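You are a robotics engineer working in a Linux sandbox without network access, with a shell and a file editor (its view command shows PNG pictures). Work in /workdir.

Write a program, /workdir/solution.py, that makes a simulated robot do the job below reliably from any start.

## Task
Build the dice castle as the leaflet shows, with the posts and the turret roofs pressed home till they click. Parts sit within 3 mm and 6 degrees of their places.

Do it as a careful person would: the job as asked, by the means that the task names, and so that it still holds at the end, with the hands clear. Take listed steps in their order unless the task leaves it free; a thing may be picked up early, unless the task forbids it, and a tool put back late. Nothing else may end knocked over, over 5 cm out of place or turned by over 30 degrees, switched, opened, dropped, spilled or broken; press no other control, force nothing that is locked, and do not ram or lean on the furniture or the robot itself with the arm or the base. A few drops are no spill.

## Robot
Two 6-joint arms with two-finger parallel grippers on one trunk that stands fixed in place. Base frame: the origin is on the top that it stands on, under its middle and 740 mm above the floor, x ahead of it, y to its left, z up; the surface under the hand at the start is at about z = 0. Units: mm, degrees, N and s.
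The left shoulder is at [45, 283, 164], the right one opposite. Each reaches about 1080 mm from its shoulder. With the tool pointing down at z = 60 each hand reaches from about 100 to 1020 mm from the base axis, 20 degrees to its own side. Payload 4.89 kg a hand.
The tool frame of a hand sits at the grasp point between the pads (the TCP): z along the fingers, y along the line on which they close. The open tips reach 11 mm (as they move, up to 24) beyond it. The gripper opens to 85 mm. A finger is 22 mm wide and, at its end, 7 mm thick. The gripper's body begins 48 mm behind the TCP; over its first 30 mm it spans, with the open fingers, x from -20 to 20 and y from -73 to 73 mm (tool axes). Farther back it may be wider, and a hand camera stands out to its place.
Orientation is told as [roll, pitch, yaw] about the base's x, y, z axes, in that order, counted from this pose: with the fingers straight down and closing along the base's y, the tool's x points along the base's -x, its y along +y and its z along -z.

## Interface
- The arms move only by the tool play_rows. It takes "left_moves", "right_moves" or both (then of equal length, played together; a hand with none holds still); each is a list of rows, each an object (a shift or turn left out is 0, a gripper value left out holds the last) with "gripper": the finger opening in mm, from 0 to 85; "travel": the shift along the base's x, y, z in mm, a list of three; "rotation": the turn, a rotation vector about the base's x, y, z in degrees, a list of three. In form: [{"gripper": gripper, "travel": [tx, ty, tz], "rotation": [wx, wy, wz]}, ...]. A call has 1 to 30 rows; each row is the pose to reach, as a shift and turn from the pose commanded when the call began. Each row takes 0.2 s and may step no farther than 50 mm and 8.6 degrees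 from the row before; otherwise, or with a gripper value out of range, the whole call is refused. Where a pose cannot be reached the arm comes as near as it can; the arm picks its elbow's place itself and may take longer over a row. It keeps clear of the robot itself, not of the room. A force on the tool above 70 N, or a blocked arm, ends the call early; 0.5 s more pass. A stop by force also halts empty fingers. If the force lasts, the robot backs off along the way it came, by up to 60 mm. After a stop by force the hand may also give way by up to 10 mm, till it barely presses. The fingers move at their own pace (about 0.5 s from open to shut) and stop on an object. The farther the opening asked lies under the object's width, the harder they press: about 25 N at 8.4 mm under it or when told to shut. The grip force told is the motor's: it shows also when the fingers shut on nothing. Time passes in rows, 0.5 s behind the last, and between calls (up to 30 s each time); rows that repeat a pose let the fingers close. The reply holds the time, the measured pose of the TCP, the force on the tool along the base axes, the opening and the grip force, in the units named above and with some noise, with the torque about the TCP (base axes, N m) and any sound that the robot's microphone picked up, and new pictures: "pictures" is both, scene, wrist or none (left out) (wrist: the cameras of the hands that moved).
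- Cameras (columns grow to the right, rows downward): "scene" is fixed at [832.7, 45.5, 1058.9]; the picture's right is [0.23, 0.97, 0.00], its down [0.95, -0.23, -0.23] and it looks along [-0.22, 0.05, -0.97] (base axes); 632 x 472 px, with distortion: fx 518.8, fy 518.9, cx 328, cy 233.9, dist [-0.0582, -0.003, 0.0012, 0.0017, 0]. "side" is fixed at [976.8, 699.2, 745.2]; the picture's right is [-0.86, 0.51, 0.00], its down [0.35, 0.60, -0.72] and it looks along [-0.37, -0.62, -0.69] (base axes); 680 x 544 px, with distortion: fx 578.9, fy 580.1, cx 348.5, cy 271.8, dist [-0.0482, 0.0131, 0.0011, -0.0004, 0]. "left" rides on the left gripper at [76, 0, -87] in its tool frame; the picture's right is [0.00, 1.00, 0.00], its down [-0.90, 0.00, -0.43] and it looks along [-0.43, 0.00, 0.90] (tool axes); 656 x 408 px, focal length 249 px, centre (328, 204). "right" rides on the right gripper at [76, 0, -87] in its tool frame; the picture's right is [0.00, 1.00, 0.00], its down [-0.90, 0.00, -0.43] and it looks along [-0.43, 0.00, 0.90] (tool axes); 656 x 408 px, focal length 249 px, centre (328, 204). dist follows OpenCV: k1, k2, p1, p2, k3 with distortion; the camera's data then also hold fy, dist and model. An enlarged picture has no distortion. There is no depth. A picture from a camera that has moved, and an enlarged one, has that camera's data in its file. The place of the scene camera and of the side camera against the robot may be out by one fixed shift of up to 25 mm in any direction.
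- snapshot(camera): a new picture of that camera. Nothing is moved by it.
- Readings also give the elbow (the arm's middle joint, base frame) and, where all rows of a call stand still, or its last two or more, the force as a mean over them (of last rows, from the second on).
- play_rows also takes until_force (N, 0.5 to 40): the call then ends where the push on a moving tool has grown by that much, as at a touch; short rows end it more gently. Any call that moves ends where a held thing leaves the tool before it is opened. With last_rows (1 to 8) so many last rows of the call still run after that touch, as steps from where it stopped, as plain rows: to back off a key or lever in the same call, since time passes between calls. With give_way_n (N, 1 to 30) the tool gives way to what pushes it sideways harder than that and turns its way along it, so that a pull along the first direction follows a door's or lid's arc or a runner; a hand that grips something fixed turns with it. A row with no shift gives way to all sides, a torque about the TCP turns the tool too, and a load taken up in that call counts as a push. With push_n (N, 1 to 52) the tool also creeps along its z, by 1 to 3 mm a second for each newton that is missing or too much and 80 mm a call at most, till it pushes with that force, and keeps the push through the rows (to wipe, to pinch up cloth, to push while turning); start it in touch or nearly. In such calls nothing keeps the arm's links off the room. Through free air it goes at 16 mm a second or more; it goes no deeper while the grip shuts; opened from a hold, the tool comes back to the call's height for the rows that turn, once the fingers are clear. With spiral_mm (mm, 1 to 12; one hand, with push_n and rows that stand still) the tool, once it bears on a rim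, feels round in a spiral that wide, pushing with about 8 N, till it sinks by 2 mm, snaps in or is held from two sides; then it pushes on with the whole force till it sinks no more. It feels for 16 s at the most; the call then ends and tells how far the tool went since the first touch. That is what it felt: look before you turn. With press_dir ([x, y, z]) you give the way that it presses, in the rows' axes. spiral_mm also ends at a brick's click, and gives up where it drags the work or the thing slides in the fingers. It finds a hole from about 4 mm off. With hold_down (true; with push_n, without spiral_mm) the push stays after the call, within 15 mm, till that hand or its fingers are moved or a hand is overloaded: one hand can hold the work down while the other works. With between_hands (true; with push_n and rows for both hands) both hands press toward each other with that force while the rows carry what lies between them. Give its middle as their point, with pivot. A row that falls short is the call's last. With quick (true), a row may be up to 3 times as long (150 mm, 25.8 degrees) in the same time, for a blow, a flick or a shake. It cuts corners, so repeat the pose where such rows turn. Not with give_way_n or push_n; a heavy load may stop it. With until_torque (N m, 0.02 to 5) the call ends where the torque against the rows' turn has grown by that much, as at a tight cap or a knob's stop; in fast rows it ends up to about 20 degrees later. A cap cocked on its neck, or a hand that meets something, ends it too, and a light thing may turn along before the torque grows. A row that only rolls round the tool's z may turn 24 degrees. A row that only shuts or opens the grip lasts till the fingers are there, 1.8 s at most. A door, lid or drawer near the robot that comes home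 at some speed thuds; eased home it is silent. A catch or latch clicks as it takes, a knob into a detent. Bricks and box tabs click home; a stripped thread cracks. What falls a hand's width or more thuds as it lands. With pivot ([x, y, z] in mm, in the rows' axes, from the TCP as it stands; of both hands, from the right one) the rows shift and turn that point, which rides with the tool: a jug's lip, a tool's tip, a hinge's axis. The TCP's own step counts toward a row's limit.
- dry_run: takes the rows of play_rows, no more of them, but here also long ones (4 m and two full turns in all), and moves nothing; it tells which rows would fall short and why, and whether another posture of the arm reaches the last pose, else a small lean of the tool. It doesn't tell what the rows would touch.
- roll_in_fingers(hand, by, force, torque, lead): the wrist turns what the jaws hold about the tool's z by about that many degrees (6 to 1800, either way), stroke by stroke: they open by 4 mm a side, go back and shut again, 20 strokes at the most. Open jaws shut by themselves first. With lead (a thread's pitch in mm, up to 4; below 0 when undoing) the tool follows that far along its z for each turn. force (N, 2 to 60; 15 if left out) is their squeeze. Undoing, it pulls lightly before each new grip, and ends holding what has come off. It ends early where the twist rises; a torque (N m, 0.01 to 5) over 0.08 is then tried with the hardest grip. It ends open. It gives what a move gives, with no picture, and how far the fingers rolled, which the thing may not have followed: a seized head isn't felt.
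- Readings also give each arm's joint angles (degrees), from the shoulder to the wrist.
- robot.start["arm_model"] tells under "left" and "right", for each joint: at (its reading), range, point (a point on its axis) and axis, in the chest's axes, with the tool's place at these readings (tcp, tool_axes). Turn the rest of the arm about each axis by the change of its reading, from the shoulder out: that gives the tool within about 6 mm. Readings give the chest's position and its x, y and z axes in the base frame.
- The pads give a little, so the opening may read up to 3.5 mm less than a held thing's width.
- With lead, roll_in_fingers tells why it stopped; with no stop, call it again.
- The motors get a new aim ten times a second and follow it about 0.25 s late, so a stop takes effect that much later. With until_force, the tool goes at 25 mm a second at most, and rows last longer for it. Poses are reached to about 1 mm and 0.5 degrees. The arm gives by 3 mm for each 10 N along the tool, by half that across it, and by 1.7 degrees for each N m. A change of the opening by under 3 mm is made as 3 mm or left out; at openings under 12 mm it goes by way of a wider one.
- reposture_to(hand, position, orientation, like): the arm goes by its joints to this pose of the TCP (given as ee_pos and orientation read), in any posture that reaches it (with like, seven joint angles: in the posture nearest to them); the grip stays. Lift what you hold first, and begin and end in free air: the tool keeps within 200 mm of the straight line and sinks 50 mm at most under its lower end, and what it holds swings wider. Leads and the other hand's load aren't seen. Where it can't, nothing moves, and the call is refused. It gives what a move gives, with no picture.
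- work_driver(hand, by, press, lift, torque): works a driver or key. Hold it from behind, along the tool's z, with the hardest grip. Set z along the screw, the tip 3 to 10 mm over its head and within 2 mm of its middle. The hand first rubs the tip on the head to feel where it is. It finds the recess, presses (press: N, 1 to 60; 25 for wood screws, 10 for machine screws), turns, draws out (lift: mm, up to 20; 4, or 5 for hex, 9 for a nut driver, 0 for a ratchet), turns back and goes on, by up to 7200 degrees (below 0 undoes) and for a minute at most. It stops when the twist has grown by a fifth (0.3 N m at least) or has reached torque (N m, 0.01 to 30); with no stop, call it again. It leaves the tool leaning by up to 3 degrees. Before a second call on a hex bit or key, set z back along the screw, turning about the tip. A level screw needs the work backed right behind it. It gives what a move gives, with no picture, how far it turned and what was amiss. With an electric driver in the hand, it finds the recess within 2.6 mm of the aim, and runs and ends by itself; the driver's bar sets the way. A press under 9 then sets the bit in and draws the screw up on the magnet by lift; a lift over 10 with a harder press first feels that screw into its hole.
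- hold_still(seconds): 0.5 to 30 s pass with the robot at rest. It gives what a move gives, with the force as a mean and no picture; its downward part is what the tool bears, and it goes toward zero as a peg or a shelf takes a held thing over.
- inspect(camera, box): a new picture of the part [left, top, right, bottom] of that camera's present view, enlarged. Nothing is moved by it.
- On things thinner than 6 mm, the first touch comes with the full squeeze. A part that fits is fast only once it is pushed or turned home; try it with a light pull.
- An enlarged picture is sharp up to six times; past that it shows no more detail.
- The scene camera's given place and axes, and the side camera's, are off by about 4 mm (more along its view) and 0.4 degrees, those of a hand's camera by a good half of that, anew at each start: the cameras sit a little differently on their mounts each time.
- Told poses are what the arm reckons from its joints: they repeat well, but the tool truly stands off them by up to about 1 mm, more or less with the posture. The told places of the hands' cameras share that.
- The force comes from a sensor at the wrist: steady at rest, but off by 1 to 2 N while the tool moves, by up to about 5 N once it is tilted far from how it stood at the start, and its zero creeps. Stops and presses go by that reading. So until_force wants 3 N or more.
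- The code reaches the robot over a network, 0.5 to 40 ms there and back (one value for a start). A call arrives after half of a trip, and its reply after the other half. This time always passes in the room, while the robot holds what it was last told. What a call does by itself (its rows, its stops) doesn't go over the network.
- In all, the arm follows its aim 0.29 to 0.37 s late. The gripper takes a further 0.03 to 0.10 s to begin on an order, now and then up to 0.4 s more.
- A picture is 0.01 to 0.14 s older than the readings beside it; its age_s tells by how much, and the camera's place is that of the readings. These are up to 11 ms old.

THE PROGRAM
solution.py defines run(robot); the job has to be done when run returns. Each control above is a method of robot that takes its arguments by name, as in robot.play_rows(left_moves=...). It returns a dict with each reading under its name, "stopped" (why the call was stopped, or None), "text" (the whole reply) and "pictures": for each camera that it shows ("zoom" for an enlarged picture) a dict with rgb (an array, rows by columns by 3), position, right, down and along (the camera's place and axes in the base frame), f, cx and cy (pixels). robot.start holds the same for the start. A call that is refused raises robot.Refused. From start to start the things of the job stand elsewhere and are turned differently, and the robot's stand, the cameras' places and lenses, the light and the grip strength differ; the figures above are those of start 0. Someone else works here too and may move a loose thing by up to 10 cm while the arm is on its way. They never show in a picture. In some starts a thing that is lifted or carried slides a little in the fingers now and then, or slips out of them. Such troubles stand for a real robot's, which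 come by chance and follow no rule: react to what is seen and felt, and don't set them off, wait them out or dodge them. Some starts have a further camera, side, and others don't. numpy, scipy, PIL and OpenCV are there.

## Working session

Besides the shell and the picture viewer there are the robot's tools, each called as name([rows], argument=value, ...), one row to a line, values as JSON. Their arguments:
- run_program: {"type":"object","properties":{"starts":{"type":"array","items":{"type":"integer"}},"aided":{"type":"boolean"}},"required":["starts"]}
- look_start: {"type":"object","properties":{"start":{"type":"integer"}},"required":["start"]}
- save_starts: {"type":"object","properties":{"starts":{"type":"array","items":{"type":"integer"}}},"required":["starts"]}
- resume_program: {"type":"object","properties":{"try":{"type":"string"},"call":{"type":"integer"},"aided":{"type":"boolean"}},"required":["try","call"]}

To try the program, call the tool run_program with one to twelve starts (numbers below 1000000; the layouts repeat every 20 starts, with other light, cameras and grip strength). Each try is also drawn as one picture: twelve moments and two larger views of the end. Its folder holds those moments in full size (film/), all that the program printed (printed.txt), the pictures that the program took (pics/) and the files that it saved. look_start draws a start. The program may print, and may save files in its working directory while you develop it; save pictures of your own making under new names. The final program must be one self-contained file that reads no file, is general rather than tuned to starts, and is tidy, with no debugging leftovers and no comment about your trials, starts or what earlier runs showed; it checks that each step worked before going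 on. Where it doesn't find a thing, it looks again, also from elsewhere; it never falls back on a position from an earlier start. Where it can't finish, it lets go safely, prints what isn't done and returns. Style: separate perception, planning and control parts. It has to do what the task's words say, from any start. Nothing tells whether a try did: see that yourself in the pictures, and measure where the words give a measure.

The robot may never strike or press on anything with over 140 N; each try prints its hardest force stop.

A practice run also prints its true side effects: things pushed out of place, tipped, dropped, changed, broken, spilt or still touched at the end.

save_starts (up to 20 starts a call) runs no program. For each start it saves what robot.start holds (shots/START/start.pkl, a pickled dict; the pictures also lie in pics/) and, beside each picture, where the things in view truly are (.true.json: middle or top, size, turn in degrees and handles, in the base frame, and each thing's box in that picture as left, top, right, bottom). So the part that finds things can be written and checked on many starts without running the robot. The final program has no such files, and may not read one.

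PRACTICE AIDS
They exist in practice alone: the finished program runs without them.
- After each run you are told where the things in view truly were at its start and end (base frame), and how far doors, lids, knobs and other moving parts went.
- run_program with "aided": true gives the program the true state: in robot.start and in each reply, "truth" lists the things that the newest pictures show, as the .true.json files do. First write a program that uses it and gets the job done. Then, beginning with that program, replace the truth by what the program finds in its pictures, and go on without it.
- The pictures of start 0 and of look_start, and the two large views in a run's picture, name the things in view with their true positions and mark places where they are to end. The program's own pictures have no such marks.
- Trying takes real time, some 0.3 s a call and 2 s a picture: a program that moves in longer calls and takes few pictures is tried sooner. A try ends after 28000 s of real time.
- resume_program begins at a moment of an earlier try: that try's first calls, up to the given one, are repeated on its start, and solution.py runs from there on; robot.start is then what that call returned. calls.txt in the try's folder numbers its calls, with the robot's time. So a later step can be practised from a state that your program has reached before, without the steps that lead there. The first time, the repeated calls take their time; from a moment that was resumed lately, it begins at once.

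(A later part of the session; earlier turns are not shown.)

```bash
cd /workdir; cat src/i_job.py src/j_survey.py src/k_fetch.py
```

```text
# ======================================================================================
# The job: moving both arms about, and keeping track of the things
# ======================================================================================

class Scene:
    """What is known to be on the table."""

    def __init__(self, mat, leaflet):
        self.mat, self.leaflet = mat, leaflet
        self.castle, self.loose, self.holders = [], [], []      # the castle's first thing is its base
        self.lost = []                                          # things to look for, as they were last seen
        self.unknown = []                                       # space that may hold things not yet found

    @property
    def clicks_due(self):
        return sum(step.clicks for step in STEPS[:len(self.castle) - 1])

    def things(self, *without):
        return [thing for thing in self.castle + self.loose + self.holders if thing not in without]

    def room(self, other=None, without=()):
        unknown = [thing for thing in self.unknown if thing not in without]
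        return Room(self.mat, self.leaflet, self.things(*without) + unknown, other)

    def seat(self, step):
        return self.castle[0].pose @ step.seat

    def is_by_castle(self, thing):
        base = self.castle[0]
        return base.shape.clearance(apply(inverse(base.pose) @ thing.pose, thing.shape.skin), 10) < 10

    def move_castle(self, pose):
        motion = levelled(pose, MAT_THICKNESS + BASE_HEIGHT) @ inverse(self.castle[0].pose)
        for thing in self.castle:
            thing.pose = motion @ thing.pose

    def add(self, sighting):
        thing = sighting.thing
        (self.holders if thing.kind is STAND else self.loose).append(thing)
        if sighting.stands:
            if thing.kind.is_slender:
                thing.pose = levelled(thing.pose, MAT_THICKNESS - thing.kind.holder.low[2])
            thing.holder = Thing(STAND, thing.pose, thing.kind.holder)
            self.holders = [other for other in self.holders if not overlap(other, thing.holder)] + [thing.holder]

    def lose(self, thing):
        self.loose = [other for other in self.loose if other is not thing]
        self.lost.append(thing)

    def bounds(self):
        """The corners of the space in which the kit may lie."""
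        corners = [self.mat.spot(x, y) for x in (-1, 1) for y in (-1, 1)]
        return np.min(corners, axis=0) - (140, 60, MAT_THICKNESS), np.max(corners, axis=0) + (50, 60, 135)

    def unknown_space(self, low, high):
        return Thing(STAND, np.eye(4), Shape([box(*zip(low, high))], skin_step=12))


class Crew:
    """Both arms; the one that is idle makes way for the one that works."""

    def __init__(self, link):
        self.link, self.scene = link, None
        self.arms = {side: Arm(link, side) for side in ("left", "right")}

    def other(self, arm):
        return self.arms["right" if arm.side == "left" else "left"]

    def carrier(self):
        """The arm that holds something, or None."""
        for arm in self.arms.values():
            arm.check_load()
        return next((arm for arm in self.arms.values() if arm.load), None)

    def nearest_first(self, point):
        return sorted(self.arms.values(), key=lambda arm: np.linalg.norm(point - arm.body.centres[0]))

    def travel(self, arm, goal, opening=None, onward=(), alone=False):
        """Takes an arm to a pose; onward are the poses that it will go on to. Alone, the other arm stays put."""
        body = arm.body.holding(max(opening or 0, arm.body.opening), arm.load)
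        corners = self.scene.room(self.other(arm).body if alone else None).route(body, goal)
        if corners is None:
            raise NoWay(f"no free way for the {arm.side} arm")
        if not alone:
            swept = [body.bent(angles) for angles in arm.kinematics.between(corners, 50)]
            swept += filter(None, map(body.at, onward))
            if not keeps_off(self.other(arm).body, swept, 30):
                self.park(self.other(arm), swept)
        arm.follow(corners, opening)

    def park(self, arm, swept=()):
        """Takes an arm up and to its own side, clear of the given postures of the other."""
        room = self.scene.room(self.other(arm).body)
        for body in parking_places(arm.body, room):
            if keeps_off(body, swept, 30) and (corners := room.route(arm.body, body.tool)):
                return arm.follow(corners)
        raise NoWay(f"the {arm.side} arm can't make way")

    def aim(self, arm, points, directions, distances, beside=(), without=(), hidden=0.4):
        """Brings an arm's camera to see the points, from the first direction that allows it; tells if one did.

        With beside (postures of the other arm), that arm stays where it is.
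        """
        room, target = self.scene.room(), (points.min(axis=0) + points.max(axis=0)) / 2
        screens = self.scene.things(*without) + [screen for body in beside[:1] for screen in body.screens()]
        screens += [self.scene.leaflet] if self.scene.leaflet else []
        ways_tried = 0
        for body in viewpoints(arm.body, arm.mount, target, directions, distances):
            if room.brush(body) > 0 or room.gap(body, 20) < 20 or not keeps_off(body, beside, 20):
                continue
            if np.mean(covered(points, (body.tool @ arm.mount)[:3, 3], screens)) > hidden:
                continue
            try:
                self.travel(arm, body.tool, alone=bool(beside))
                return True
            except NoWay:
                ways_tried += 1
                if ways_tried == 4:
                    break
        return False

    def look(self, arm, points):
        screens = self.other(arm).body.screens() + ([self.scene.leaflet] if self.scene.leaflet else [])
        return arm.look(points, screens)

    def look_round(self, points, azimuths, distance, elevation=60, without=(), arms=None):
        """Views of some points from several sides."""
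        views = []
        for azimuth in azimuths:
            directions = [bearing(azimuth + aside, elevation + up) for up in (0, 12) for aside in (0, 25, -25)]
            for arm in arms or self.nearest_first(points.mean(axis=0)):
                if self.aim(arm, points, directions, (distance, 1.2 * distance), without=without):
                    views.append(self.look(arm, points))
                    break
        return views

    def fixed_view(self, picture):
        return fixed_view(picture, [screen for arm in self.arms.values() for screen in arm.body.screens()])


# ======================================================================================
# The job: looking for the things
# ======================================================================================

def patch(centre, half, height):
    """Points that span a block of space standing on the mat."""
    return np.array(list(itertools.product((-half, 0, half), (-half, 0, half), (0, height)))) + (*centre[:2], MAT_THICKNESS)


class Surveyor:
    """Takes the cameras about and fills in the scene from what they show."""

    def __init__(self, crew):
        self.crew = crew
        self.searches = 0       # each search looks from other sides than the one before

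    def first_survey(self):
        """Finds the mat, the leaflet, the base and the parts, and calibrates the hand cameras on the base."""
        crew = self.crew
        overview = self._overview()
        scene = crew.scene
        scene.unknown = [scene.unknown_space(*scene.bounds())]
        views = []
        for azimuths in ((180, 90, 0, 270), (45, 135, 225, 315)):
            views += self._sweep(azimuths)
            scene.mat = find_mat(views) or scene.mat
            if found := Search(views, scene.mat, *scene.bounds()).find({BASE: 1}):
                break
        else:
            raise Setback("the base isn't seen")
        base = found[0].thing
        views += [view for arm in crew.arms.values() for view in crew.look_round(
            apply(base.pose, base.shape.vertices), (45, 315) if arm.side == "left" else (135, 225), 300, 65, arms=[arm])]
        self._calibrate(views, base)
        scene.castle = [base]
        self._collect_kit(views)
        self._place_leaflet(overview, views)
        scene.unknown = []

    def _overview(self):
        """Finds the mat and the leaflet in the room's camera, with the arms farther aside if need be."""
        crew = self.crew
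        pictures = crew.link.readings["pictures"]
        for attempt in range(3):
            views = {name: crew.fixed_view(pictures[name]) for name in ("scene", "side") if name in pictures}
            mat, leaflet = find_mat(views.values()), find_leaflet(views["scene"])
            if mat and (leaflet is not None or attempt == 2):
                crew.scene = Scene(mat, None if leaflet is None else Thing(LEAFLET, leaflet))
                return views["scene"]
            for arm in crew.arms.values():
                arm.line(shift(0, 60 * np.sign(arm.pose[1, 3]), 40) @ arm.pose)
            pictures = crew.link.call("snapshot", camera="scene")["pictures"]
        raise Setback("the mat isn't seen")

    def _sweep(self, azimuths):
        """Views of both halves of the mat."""
        mat, crew = self.crew.scene.mat, self.crew
        views = []
        for side, sign in (("left", 1), ("right", -1)):
            points = patch(mat.spot(-0.2, 0.52 * sign), 0.55 * mat.half[1], 100)
            views += crew.look_round(points, [sign * azimuth for azimuth in azimuths], 380, arms=[crew.arms[side]])
        return views

    def _calibrate(self, views, base):
        base.pose, mounts = calibrate(views, base, {side: arm.mount for side, arm in self.crew.arms.items()})
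        base.pose = levelled(base.pose, MAT_THICKNESS + BASE_HEIGHT)
        for side, arm in self.crew.arms.items():
            arm.mount = mounts[side]
        for view in views:
            view.camera = view.tool @ mounts[view.side]

    def _place_leaflet(self, overview, views):
        """The room's camera stands off its told place; the kit tells by how much, and so where the leaflet is."""
        scene = self.crew.scene
        kit = Fit(scene.things(), spread(13, 0.4), [overview], most=120, pivot=overview.camera[:3, 3])
        if scene.leaflet and kit.support > 0.4:
            overview.camera = inverse(kit.motion) @ overview.camera
            guess = Thing(LEAFLET, levelled(inverse(kit.motion) @ scene.leaflet.pose, 0))
            fit = Fit([guess], spread((8, 8, 1), (0.2, 0.2, 1.5)), [overview])
            scene.leaflet.pose = fit.pose if fit.support > 0.6 else guess.pose

    def _collect_kit(self, views):
        """The tall things come first, since they hide the others in part."""
        scene = self.crew.scene
        counts = collections.Counter(step.kind for step in STEPS)
        tall = {kind: count for kind, count in counts.items() if kind.is_slender}
        for wanted in (tall | {STAND: 2}, counts - collections.Counter(tall)):
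            self._collect(Search(views, scene.mat, *scene.bounds(), scene.things()), wanted, standing=True)

    def _collect(self, search, wanted, standing=False):
        found = search.find({kind: count for kind, count in wanted.items() if count}, standing)
        for sighting in found:
            self.crew.scene.add(sighting)
        return [sighting.thing for sighting in found]

    def _views_round(self, points, distance):
        scene = self.crew.scene
        self.searches += 1
        scene.unknown = [scene.unknown_space(points.min(axis=0), points.max(axis=0))]
        try:
            return self.crew.look_round(points, np.array([30, 150, 270]) + 47 * (self.searches % 5), distance, 50)
        finally:
            scene.unknown = []

    def search_near(self, kind, centre, half, height):
        """Looks for a thing round a place from several sides; adds it to the scene and returns it, or None."""
        scene, points = self.crew.scene, patch(centre, half, height)
        views = self._views_round(points, max(210, 2.5 * half))
        low, high = points.min(axis=0) - (10, 10, MAT_THICKNESS), points.max(axis=0) + 10
        search = Search(views, scene.mat, low, high, scene.things(), float(np.clip(half / 25, 1.5, 3)))
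        return next(iter(self._collect(search, {kind: 1})), None)

    def search_everywhere(self, kind):
        scene = self.crew.scene
        self.searches += 1
        views = self._sweep(np.array([180, 90, 0, 270]) + 23 * (self.searches % 4))
        return next(iter(self._collect(Search(views, scene.mat, *scene.bounds(), scene.things()), {kind: 1})), None)

    def examine(self, thing):
        """Takes a closer look at a loose thing; returns it as it is now found."""
        self.crew.scene.loose.remove(thing)
        top = apply(thing.pose, thing.shape.vertices)[:, 2].max()
        found = self.search_near(thing.kind, thing.centre, thing.shape.radius + 12, max(top, 45))
        if found is None:
            raise Lost(thing)
        found.examined = True
        return found

    def find_again(self, thing):
        """Looks for a thing that was moved or has dropped, first round where it was."""
        if thing.kind is BASE:
            return self._find_castle()
        reach = min(thing.shape.radius, 50) + 105
        height = max(np.ptp(thing.shape.vertices, axis=0).max(), 60)
        return self.search_near(thing.kind, thing.centre, reach, height) or self.search_everywhere(thing.kind)

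    def _find_castle(self):
        scene = self.crew.scene
        points = patch(scene.castle[0].centre, 200, 10 + max(thing.centre[2] for thing in scene.castle))
        views = self._views_round(points, 380)
        low, high = points.min(axis=0) - Z * MAT_THICKNESS, points.max(axis=0)
        for sighting in Search(views, scene.mat, low, high, scene.loose + scene.holders).find({BASE: 1}):
            scene.move_castle(sighting.thing.pose)
        fit = Fit(scene.castle, spread((4, 4, 1), (0.2, 0.2, 2)), views, scene.loose + scene.holders, most=150)
        if fit.support < 0.4:
            raise Lost(scene.castle[0])
        scene.move_castle(fit.pose)


# ======================================================================================
# The job: fetching a part
# ======================================================================================

class Fetcher:
    """Gets a part into a hand that holds it as its seat requires."""

    def __init__(self, crew, surveyor):
        self.crew, self.surveyor = crew, surveyor
        self.origin = None      # where the part in hand was taken from

    def _meetings(self, thing, step):
        scene, kind = self.crew.scene, thing.kind
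        room = scene.room(without=[thing])
        bodies = {side: arm.body.holding(85) for side, arm in self.crew.arms.items()}
        swivels = (0, 15, -15) if not thing.holder else (0, 25, -25, 45, -45) if kind is BANNER else (0,)
        return (Meetings(room, bodies, kind, thing.pose, LIFT, swivels),
                Meetings(room, bodies, kind, scene.seat(step), step.travel + LIFT, preferred=thing.pose))

    def plan(self, thing, step):
        """The best way to get a thing to a step's seat: in one hand, by a stopover, or from hand to hand."""
        source, target = self._meetings(thing, step)
        best = plan_carry(source, target)
        if cost_of(best) > 6:
            best = min(best, plan_handover(source, target), key=cost_of)
        if cost_of(best) > (3 if thing.kind.rights else 8) and not thing.holder:
            best = min(best, plan_regrip(source, target, cost_of(best)), key=cost_of)
        return best

    def choose(self, step):
        """A loose part for a step, and the plan for it, if any. One that has dropped by the castle comes first."""
        scene = self.crew.scene
        parts = [thing for thing in scene.loose if thing.kind is step.kind]
        parts = parts or list(filter(None, [self.surveyor.search_everywhere(step.kind)]))
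        if not parts:
            raise Setback(f"no {step.kind.name} is seen")
        if len(parts) > 1:
            parts.sort(key=lambda thing: (not scene.is_by_castle(thing),
                                          cost_of(plan_carry(*self._meetings(thing, step), limit=3))))
        options = []
        for thing in parts:
            thing = thing if thing.holder or thing.examined else self.surveyor.examine(thing)
            options.append((thing, self.plan(thing, step)))
            if cost_of(options[-1][1]) < 15:
                break
        return min(options, key=lambda option: cost_of(option[1]))

    def fetch(self, step):
        """Returns the arm that holds the part."""
        for _ in range(5):
            thing, plan = self.choose(step)
            if plan is None:
                self.make_room(thing)
                continue
            arm = self.take(plan.take, thing)
            if plan.give:
                arm = self.hand_over(arm, plan)
            if plan.stopover is None:
                arm.load.pose = arm.load.pose @ inverse(plan.leave.pose) @ self.crew.scene.seat(step)
                return arm
            self.set_down(arm, plan.leave.pose, plan.stopover)
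        raise Setback(f"the {step.kind.name} doesn't come to lie as wanted")

    def make_room(self, wanted):
        """Slides a part that can't be gripped into free room, or else a loose thing that lies next to it."""
        crew = self.crew
        distance = lambda thing: np.linalg.norm(thing.centre - wanted.centre)
        for thing in sorted((thing for thing in crew.scene.loose if not thing.holder and distance(thing) < 110),
                            key=distance):
            thing = thing if thing.examined else self.surveyor.examine(thing)
            bodies = {side: arm.body for side, arm in crew.arms.items()}
            if plan := plan_push(crew.scene.room(without=[thing]), bodies, thing):
                return self.push(thing, plan)
        raise Lost(wanted)

    def push(self, thing, plan):
        arm, way = self.crew.arms[plan.side], unit(plan.slide)
        above, end = shift(z=HOVER) @ plan.start, shift(*plan.slide + RUN_UP * way) @ plan.start
        self.crew.travel(arm, above, 0, [plan.start, end])
        thing.examined = False
        if not arm.feel(above, plan.start, 4, last=8)["stopped"]:
            arm.feel(plan.start, end, 8, last=0)
            thing.pose = shift(*(arm.pose - plan.start)[:3, 3] - RUN_UP * way) @ thing.pose
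            arm.line(shift(*-RUN_UP * way) @ arm.pose)
        arm.back_off()

    def grasp(self, arm, reach, thing, uncertainty):
        """Looks at a thing from just before it, then moves in and shuts the fingers on it.

        One that sways is gripped right over its holder, since it would else jam in there.
        """
        crew, hold = self.crew, reach.hold
        mark = thing.holder if thing.holder and thing.kind.sways else thing
        tool, pose = reach.pose @ hold.tool, mark.pose
        for _ in range(3):
            view = crew.look(arm, apply(pose, mark.shape.vertices * 1.15))
            fit = Fit([(mark.shape, pose)], uncertainty, [view], crew.scene.things(mark))
            if fit.support < 0.4:
                raise Lost(thing)
            moved, pose, tool = gap_between(tool, fit.motion @ tool)[0], fit.pose, fit.motion @ tool
            if moved < 5:
                break
            arm.line(tool @ shift(z=-HOVER))
        arm.line(tool @ shift(z=12 - HOVER))
        arm.feel(tool @ shift(z=12 - HOVER), tool, 5, last=6)
        if gap_between(arm.pose, tool)[0] > 3 or not -4 < arm.grip(0) - hold.width < 2.5:
            arm.grip(hold.opening)
            arm.line(tool @ shift(z=-HOVER))
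            raise Lost(thing)
        arm.load = Thing(thing.kind, inverse(hold.tool))

    def take(self, reach, thing):
        arm, tool = self.crew.arms[reach.side], reach.pose @ reach.hold.tool
        self.crew.travel(arm, tool @ shift(z=-HOVER), reach.hold.opening, [tool, shift(z=LIFT) @ tool])
        per_mm = np.degrees(1 / thing.shape.radius)
        upright = thing.holder and thing.kind.is_slender
        degrees = (0.2, 0.2, 1) if upright else np.array([0.7, 0.7, 1.5]) * per_mm
        self.grasp(arm, reach, thing, spread((2, 2, 0.5) if upright else (2.5, 2.5, 0.8), degrees))
        self.crew.scene.loose.remove(thing)
        self.origin = arm.carried.pose
        arm.line(shift(z=LIFT) @ arm.pose)
        return arm

    def hand_over(self, giver, plan):
        taker, tool = self.crew.other(giver), plan.receive.pose @ plan.receive.hold.tool
        self.crew.travel(giver, plan.give.pose @ plan.give.hold.tool)
        self.crew.travel(taker, tool @ shift(z=-HOVER), plan.receive.hold.opening, alone=True)
        giver.check_load()
        try:
            self.grasp(taker, plan.receive, Thing(giver.load.kind, plan.receive.pose), spread(2, 3))
        except Lost as lost:
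            giver.check_load()
            raise Setback(f"the {lost.thing.kind.name} can't be taken over") from lost
        giver.let_go()
        return taker

    def set_down(self, arm, release, rest):
        """Lowers the part in hand by feel to a pose, and lets it go; rest is the pose that it should then take."""
        kind, tool = arm.load.kind, release @ inverse(arm.load.pose)
        self.crew.travel(arm, shift(z=LIFT) @ tool, onward=[tool])
        arm.feel(shift(z=LIFT) @ tool, shift(z=-8) @ tool, 4, last=16)
        self.crew.scene.loose.append(Thing(kind, rest))
        arm.let_go()

    def put_aside(self, arm):
        """Frees a hand of its part: back where it came from, else resting on a free spot, else just set on one."""
        room, part = self.crew.scene.room(), arm.carried
        hold = Hold(round(arm.body.opening), min(round(arm.body.opening) + 14, 85), inverse(arm.load.pose), 0)
        meetings = Meetings(room, {arm.side: arm.body.holding(85)}, part.kind, part.pose, LIFT)
        spots = [set_on(spot, part.shape, part.pose) for spot in free_spots(room, part.centre, part.shape.radius)]
        places = [(self.origin @ symmetry,) * 2 for symmetry in part.kind.symmetries]
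        places += [*itertools.islice(stopovers(part.kind, part.pose, room), 64), *zip(spots, spots)]
        for (release, rest), limit in ((place, limit) for limit in (5, 30) for place in places):
            tool = release @ hold.tool
            if tool[2, 2] < 0.1 and meetings.effort(arm.side, hold, tool) < limit:
                return self.set_down(arm, release, rest)
        raise NoWay(f"there is no place to put the {part.kind.name} down")
```

```bash
cd /workdir; cat src/f_plan.py
```

```text
# ======================================================================================
# Planning: the arms' kinematics, free room, and routes
# ======================================================================================

class Kinematics:
    """Closed-form model of one six-joint arm; a left arm is handled as a mirrored right one."""

    def __init__(self, model, chest):
        point, axis = np.array(model["point"]) + chest, np.array(model["axis"])
        self.mirror = np.diag([1.0, np.sign(axis[0][2]), 1.0, 1.0])
        self.foot = apply(self.mirror, point[0])
        self.limits = np.delete(np.array(model["range"]), 2, axis=0)
        across = lambda a, b, along: np.linalg.norm(np.cross(point[a] - point[b], unit(axis[along])))
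        self.upper, self.fore, self.neck = across(3, 1, 1), across(4, 3, 1), across(6, 5, 6)
        self.offset = abs((point[5] - point[0]) @ axis[1])
        self.shoulder = abs((point[1] - point[0]) @ axis[1])
        self.tool = abs((np.array(model["tcp"]) + chest - point[5]) @ axis[6])

    def joints(self, pose):
        """Joint angles for a tool pose with the elbow up, or None where it is out of reach."""
        pose = self.mirror @ pose @ np.diag([1.0, self.mirror[1, 1], 1.0, 1.0])
        x_tool, z_tool = pose[:3, 0], pose[:3, 2]
        wrist = pose[:3, 3] - self.tool * z_tool - self.foot
        radius = np.hypot(wrist[0], wrist[1])
        if radius <= self.offset:
            return None
        pan = np.arctan2(wrist[1], wrist[0]) - np.arcsin(self.offset / radius)
        out, inward = np.array([np.cos(pan), np.sin(pan), 0]), np.array([-np.sin(pan), np.cos(pan), 0])
        swing = np.arccos(np.clip(z_tool @ inward, -1, 1))
        neck = unit(np.cross(z_tool, inward))
        knuckle = wrist - self.neck * neck
        reach, height = knuckle @ out, knuckle[2]
        bend = (reach ** 2 + height ** 2 - self.upper ** 2 - self.fore ** 2) / (2 * self.upper * self.fore)
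        if abs(bend) >= 1:
            return None
        elbow = np.arccos(bend)
        lift = np.arctan2(reach, height) - np.arctan2(self.fore * np.sin(elbow), self.upper + self.fore * bend)
        pitch = lift + elbow - np.arctan2(-neck[2], neck @ out)
        roll = np.arctan2(x_tool @ np.cross(neck, z_tool), -x_tool @ neck)
        angles = np.degrees([pan, lift, elbow, pitch, swing, roll])
        angles[3] = (angles[3] - self.limits[3, 0]) % 360 + self.limits[3, 0]
        return angles

    def chain(self, angles):
        """The tool pose and the corners of the arm's links, from the shoulder to the wrist."""
        pan, lift, elbow, pitch, swing, roll = np.radians(angles)
        out, inward = np.array([np.cos(pan), np.sin(pan), 0]), np.array([-np.sin(pan), np.cos(pan), 0])
        lean = lambda angle: out * np.sin(angle) + Z * np.cos(angle)
        neck = lean(lift + elbow - pitch + np.pi / 2)
        bend = self.foot + self.upper * lean(lift)
        knuckle = bend + self.fore * lean(lift + elbow)
        wrist = knuckle + self.offset * inward + self.neck * neck
        z_tool = inward * np.cos(swing) + np.cross(inward, neck) * np.sin(swing)
        x_tool = np.cross(neck, z_tool) * np.sin(roll) - neck * np.cos(roll)
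        pose = frame(wrist + self.tool * z_tool, np.column_stack([x_tool, np.cross(z_tool, x_tool), z_tool]))
        corners = [self.foot + self.shoulder * inward, bend + self.shoulder * inward, bend, knuckle,
                   knuckle + self.offset * inward, wrist]
        return self.mirror @ pose @ np.diag([1.0, self.mirror[1, 1], 1.0, 1.0]), apply(self.mirror, corners)

    def reach(self, pose):
        """Joint angles for a pose that keeps well off the limits and singularities, else None."""
        angles = self.joints(pose)
        if angles is None or np.any(angles < self.limits[:, 0] + 5) or np.any(angles > self.limits[:, 1] - 5):
            return None
        return angles if angles[2] > 22 and 18 < angles[4] < 162 else None

    def leg(self, start, end):
        """The joint angles for each share of a move: in a straight line if it is a pure lift, else joint by joint."""
        first, last = self.chain(start)[0], self.chain(end)[0]
        if np.allclose(first[:2], last[:2], atol=1e-3):
            return lambda share: self.joints(blend(first, last, share))
        return lambda share: start + share * (end - start)

    def between(self, corners, step):
        """Joint angles along a route, about a step apart."""
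        return [angles for start, end in zip(corners, corners[1:])
                for angles in map(self.leg(start, end), np.linspace(0, 1, int(stride(start, end) / step) + 2))]


@functools.lru_cache(maxsize=None)
def rod_shape(length, radius):
    return Shape([lathe([(radius, -0.8 * radius), (radius, length + 0.8 * radius)], sides=8)])


def fingertip(opening):
    """How far the finger tips reach beyond the TCP."""
    return float(np.sqrt(57.5 ** 2 - (opening / 2 - 5.7) ** 2) - 33)


@functools.lru_cache(maxsize=None)
def hand_shape(opening, with_camera=True):
    half, tip = opening / 2, fingertip(opening)
    solids = [box((-20, 20), (-74, 74), (-100, -48)), lathe([(41, -300), (41, -97)], sides=12)]
    if with_camera:
        solids.append(box((36, 103), (-17, 17), (-137, -81)))
    for side in (-1, 1):
        across = lambda inner, outer: (side * inner, side * outer)
        solids += [box((-11, 11), across(half, half + 7.5), (tip - 37.5, tip)),
                   box((-9, 9), across(half + 7, half + 14), (tip - 40, tip - 6)),
                   box((-14.5, 14.5), across(half + 2, half + 34), (tip - 54, tip - 36)),
                   box((-20, 20), across(half + 2, half / 2 + 55), (-52, tip - 48))]
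    return Shape(solids, skin_step=10)


class Body:
    """An arm at some joint angles: its links as rows of balls, its hand, and the thing in it (posed in the tool)."""

    BALLS = (3, 11, 3, 11, 4, 3, 2)
    UPPER_ARM, WRIST = np.s_[:14], np.s_[28:]

    def __init__(self, kinematics, angles, opening, load=None):
        self.kinematics, self.angles, self.opening, self.load = kinematics, angles, opening, load
        self.tool, (shoulder, upper, elbow, fore, knuckle, wrist) = kinematics.chain(angles)
        inward = unit(upper - elbow)
        self.links = [(shoulder - 50 * inward, shoulder + 22 * inward, 62), (shoulder, upper, 46),
                      (upper + 10 * inward, elbow, 60), (elbow, fore, 46), (fore - 20 * inward, knuckle, 44),
                      (knuckle, wrist, 44), (wrist, wrist - 15 * self.tool[:3, 2], 44)]
        self.centres = np.vstack([start + np.outer(np.arange(count) / (count - 1), end - start)
                                  for (start, end, _), count in zip(self.links, self.BALLS)])
        self.radii = np.repeat([radius for _, _, radius in self.links], self.BALLS)
        self.solids = [(hand_shape(round(opening)), self.tool)] + ([(load.shape, self.tool @ load.pose)] if load else [])

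    def at(self, pose):
        """The same arm with its tool at that pose, or None where it can't reach."""
        angles = self.kinematics.reach(pose)
        return None if angles is None else self.bent(angles)

    def bent(self, angles):
        return Body(self.kinematics, angles, self.opening, self.load)

    def holding(self, opening, load=None):
        return Body(self.kinematics, self.angles, opening, load)

    def skin(self):
        return np.vstack([apply(pose, shape.skin) for shape, pose in self.solids])

    @property
    def lowest(self):
        return min(apply(pose, shape.vertices)[:, 2].min() for shape, pose in self.solids)

    def screens(self, own_camera=False):
        """The arm as (shape, pose) pairs that stand in a camera's way."""
        rods = [(rod_shape(round(float(np.linalg.norm(end - start))), radius), shift(*start) @ align(Z, end - start))
                for start, end, radius in self.links]
        return [(hand_shape(round(self.opening), not own_camera), self.tool)] + rods

    def gap_to(self, other, cap):
        """The free distance to the other arm; links keep farther apart than hands."""
        links = np.min(cdist(self.centres, other.centres) - self.radii[:, None] - other.radii)
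        if links > 400:
            return cap
        hands = [np.min(cdist(a.skin[::3], b.centres) - b.radii) for a, b in ((self, other), (other, self))]
        tips = [shape.clearance(apply(inverse(pose), other.skin), cap + 5) for shape, pose in self.solids]
        return min(links - 30, min(hands) - 20, min(tips) - 5)


class Room:
    """What an arm has to keep clear of: the table, the things on it, and the other arm."""

    def __init__(self, mat, leaflet, things, other=None):
        self.mat, self.other = mat, other
        self.board = apply(leaflet.pose, leaflet.shape.skin) if leaflet else np.full((1, 3), 1e4)
        self.points = np.vstack([apply(thing.pose, thing.shape.skin) for thing in things] + [self.board])
        self.tree, self.board_tree = cKDTree(self.points), cKDTree(self.board)

    def gap_of(self, shape, pose, cap):
        """The free distance (at most cap) between a posed shape and the table or anything on it."""
        corners = apply(pose, shape.vertices)
        low, high = corners.min(axis=0) - cap, corners.max(axis=0) + cap
        gap = min(cap, np.min(corners[:, 2] - self.mat.height(corners)) + 0.7) if low[2] < MAT_THICKNESS else cap
        near = self.points[np.all((self.points > low) & (self.points < high), axis=1)]
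        return shape.clearance(apply(inverse(pose), near), gap) if gap > 0 else gap

    def gap(self, body, cap):
        """The free distance (at most cap) round an arm, less the extra room that its links need."""
        centres, radii = body.centres[body.UPPER_ARM.stop:], body.radii[body.UPPER_ARM.stop:]
        distances = np.minimum(self.tree.query(centres, distance_upper_bound=80 + cap)[0], centres[:, 2] - MAT_THICKNESS)
        hand, own = apply(body.tool, body.solids[0][0].vertices), np.s_[:body.WRIST.start + 3]
        gap = min(cap, np.min(distances - radii) - 10, np.min(cdist(hand, body.centres[own]) - body.radii[own]))
        for shape, pose in body.solids:
            gap = self.gap_of(shape, pose, gap) if gap > 0 else gap
        return min(gap, body.gap_to(self.other, gap)) if self.other and gap > 0 else gap

    def brush(self, body):
        """How far the upper arm comes into the room that it should leave to the leaflet."""
        distances = self.board_tree.query(body.centres[body.UPPER_ARM], distance_upper_bound=100)[0]
        return max(0.0, np.max(body.radii[body.UPPER_ARM] + 8 - distances))

    def route(self, body, goal):
        """Joint angles to go through, from where the arm is to the goal pose; None if no way is found."""
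        end = body.at(goal)
        return end and Passage(self, body, end).route()


JOINT_LEVERS = np.radians([600, 550, 450, 250, 200, 90])    # about how far the hand moves for a degree of each


def stride(start, end):
    """Roughly how far the hand and the links move between two sets of joint angles."""
    return float(np.abs(end - start) @ JOINT_LEVERS)


class Passage:
    """The search for a way between two postures.

    A way keeps a margin, or near its ends what the ends have. Away from them it leads over the top of everything,
    since things may have been moved since they were seen.
    """

    MARGIN, HEIGHTS = 14, (165, 205, 270, 340)

    def __init__(self, room, start, end):
        self.room, self.ends, self.kinematics = room, (start, end), start.kinematics
        self.gaps = [room.gap(body, self.MARGIN) for body in self.ends]
        self.lows = [body.lowest for body in self.ends]
        self.brush = max(map(room.brush, self.ends))

    def is_free(self, angles):
        body = self.ends[0].bent(angles)
        offsets = [body.tool[:3, 3] - end.tool[:3, 3] for end in self.ends]
        need = min(gap + 0.12 * max(np.linalg.norm(offset) - 40, 0) for gap, offset in zip(self.gaps, offsets))
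        floor = min(low - 15 + 1.5 * max(np.hypot(*offset[:2]) - 40, 0) for low, offset in zip(self.lows, offsets))
        return (body.lowest >= min(floor, 135) and self.room.brush(body) <= self.brush + 3
                and self.room.gap(body, self.MARGIN) >= min(need, self.MARGIN) - 1.5)

    def passable(self, corners):
        return all(map(self.is_free, np.random.default_rng(0).permutation(self.kinematics.between(corners, 16))))

    def lifts(self, index):
        """Ways straight up from one end, to each of the heights, as far as they are free."""
        body, ways = self.ends[index], []
        for height in self.HEIGHTS:
            top = self.kinematics.reach(shift(z=max(height - self.lows[index], 0)) @ body.tool)
            is_open = top is not None and self.passable([ways[-1][-1] if ways else body.angles, top])
            ways.append([body.angles, top] if is_open else ways[-1] if ways else [body.angles])
        return ways

    def route(self):
        start, end = self.ends
        if np.hypot(*(end.tool - start.tool)[:2, 3]) < 80 and self.passable([start.angles, end.angles]):
            return [start.angles, end.angles]
        trees = [self.lifts(0), self.lifts(1)]
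        for out, back in zip(*trees):
            if self.passable([out[-1], back[-1]]):
                return out + back[::-1]
        return self._explore([tree + [[body.angles]] for tree, body in zip(trees, self.ends)])

    def _explore(self, trees):
        """Grows a tree of free ways from each end, toward random postures and toward each other, till they meet."""
        dice, (start, end) = np.random.default_rng(0), self.ends
        for attempt in range(500):
            target = dice.normal(start.angles + dice.uniform() * (end.angles - start.angles), (14, 16, 18, 30, 30, 50))
            target = self.kinematics.reach(self.kinematics.chain(target)[0])
            if target is not None:
                first = self._grow(trees[attempt % 2], target)
                second = self._grow(trees[1 - attempt % 2], first[-1])
                if np.allclose(first[-1], second[-1]):
                    return self._shortened((first + second[-2::-1])[::1 - 2 * (attempt % 2)])
        return None

    def _grow(self, tree, target):
        way = min(tree, key=lambda way: stride(way[-1], target))
        free = list(itertools.takewhile(self.is_free, self.kinematics.between([way[-1], target], 16)[1:]))
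        if free:
            tree.append(way := way + free[-1:])
        return way

    def _shortened(self, corners):
        for index in range(len(corners) - 1, 1, -1):
            if self.passable([corners[0], corners[index]]):
                return corners[:1] + self._shortened(corners[index:])
        return corners[:1] + self._shortened(corners[1:]) if len(corners) > 2 else corners


def keeps_off(body, others, gap):
    return all(body.gap_to(other, gap) >= gap for other in others)


def parking_places(body, room):
    """Free postures high over an arm's own end of the mat, the nearest first."""
    side = np.sign(body.centres[0, 1])
    places = [body.at(shift(*room.mat.spot(x, side * y, z)) @ HAND_DOWN)
              for x, y, z in itertools.product((-0.8, 0, 0.8), (0.55, 0.8, 1.05, 1.3), (270, 350))]
    places = sorted(filter(None, places), key=lambda place: stride(body.angles, place.angles))
    return (place for place in places if room.brush(place) == 0 and room.gap(place, 30) >= 30)
```

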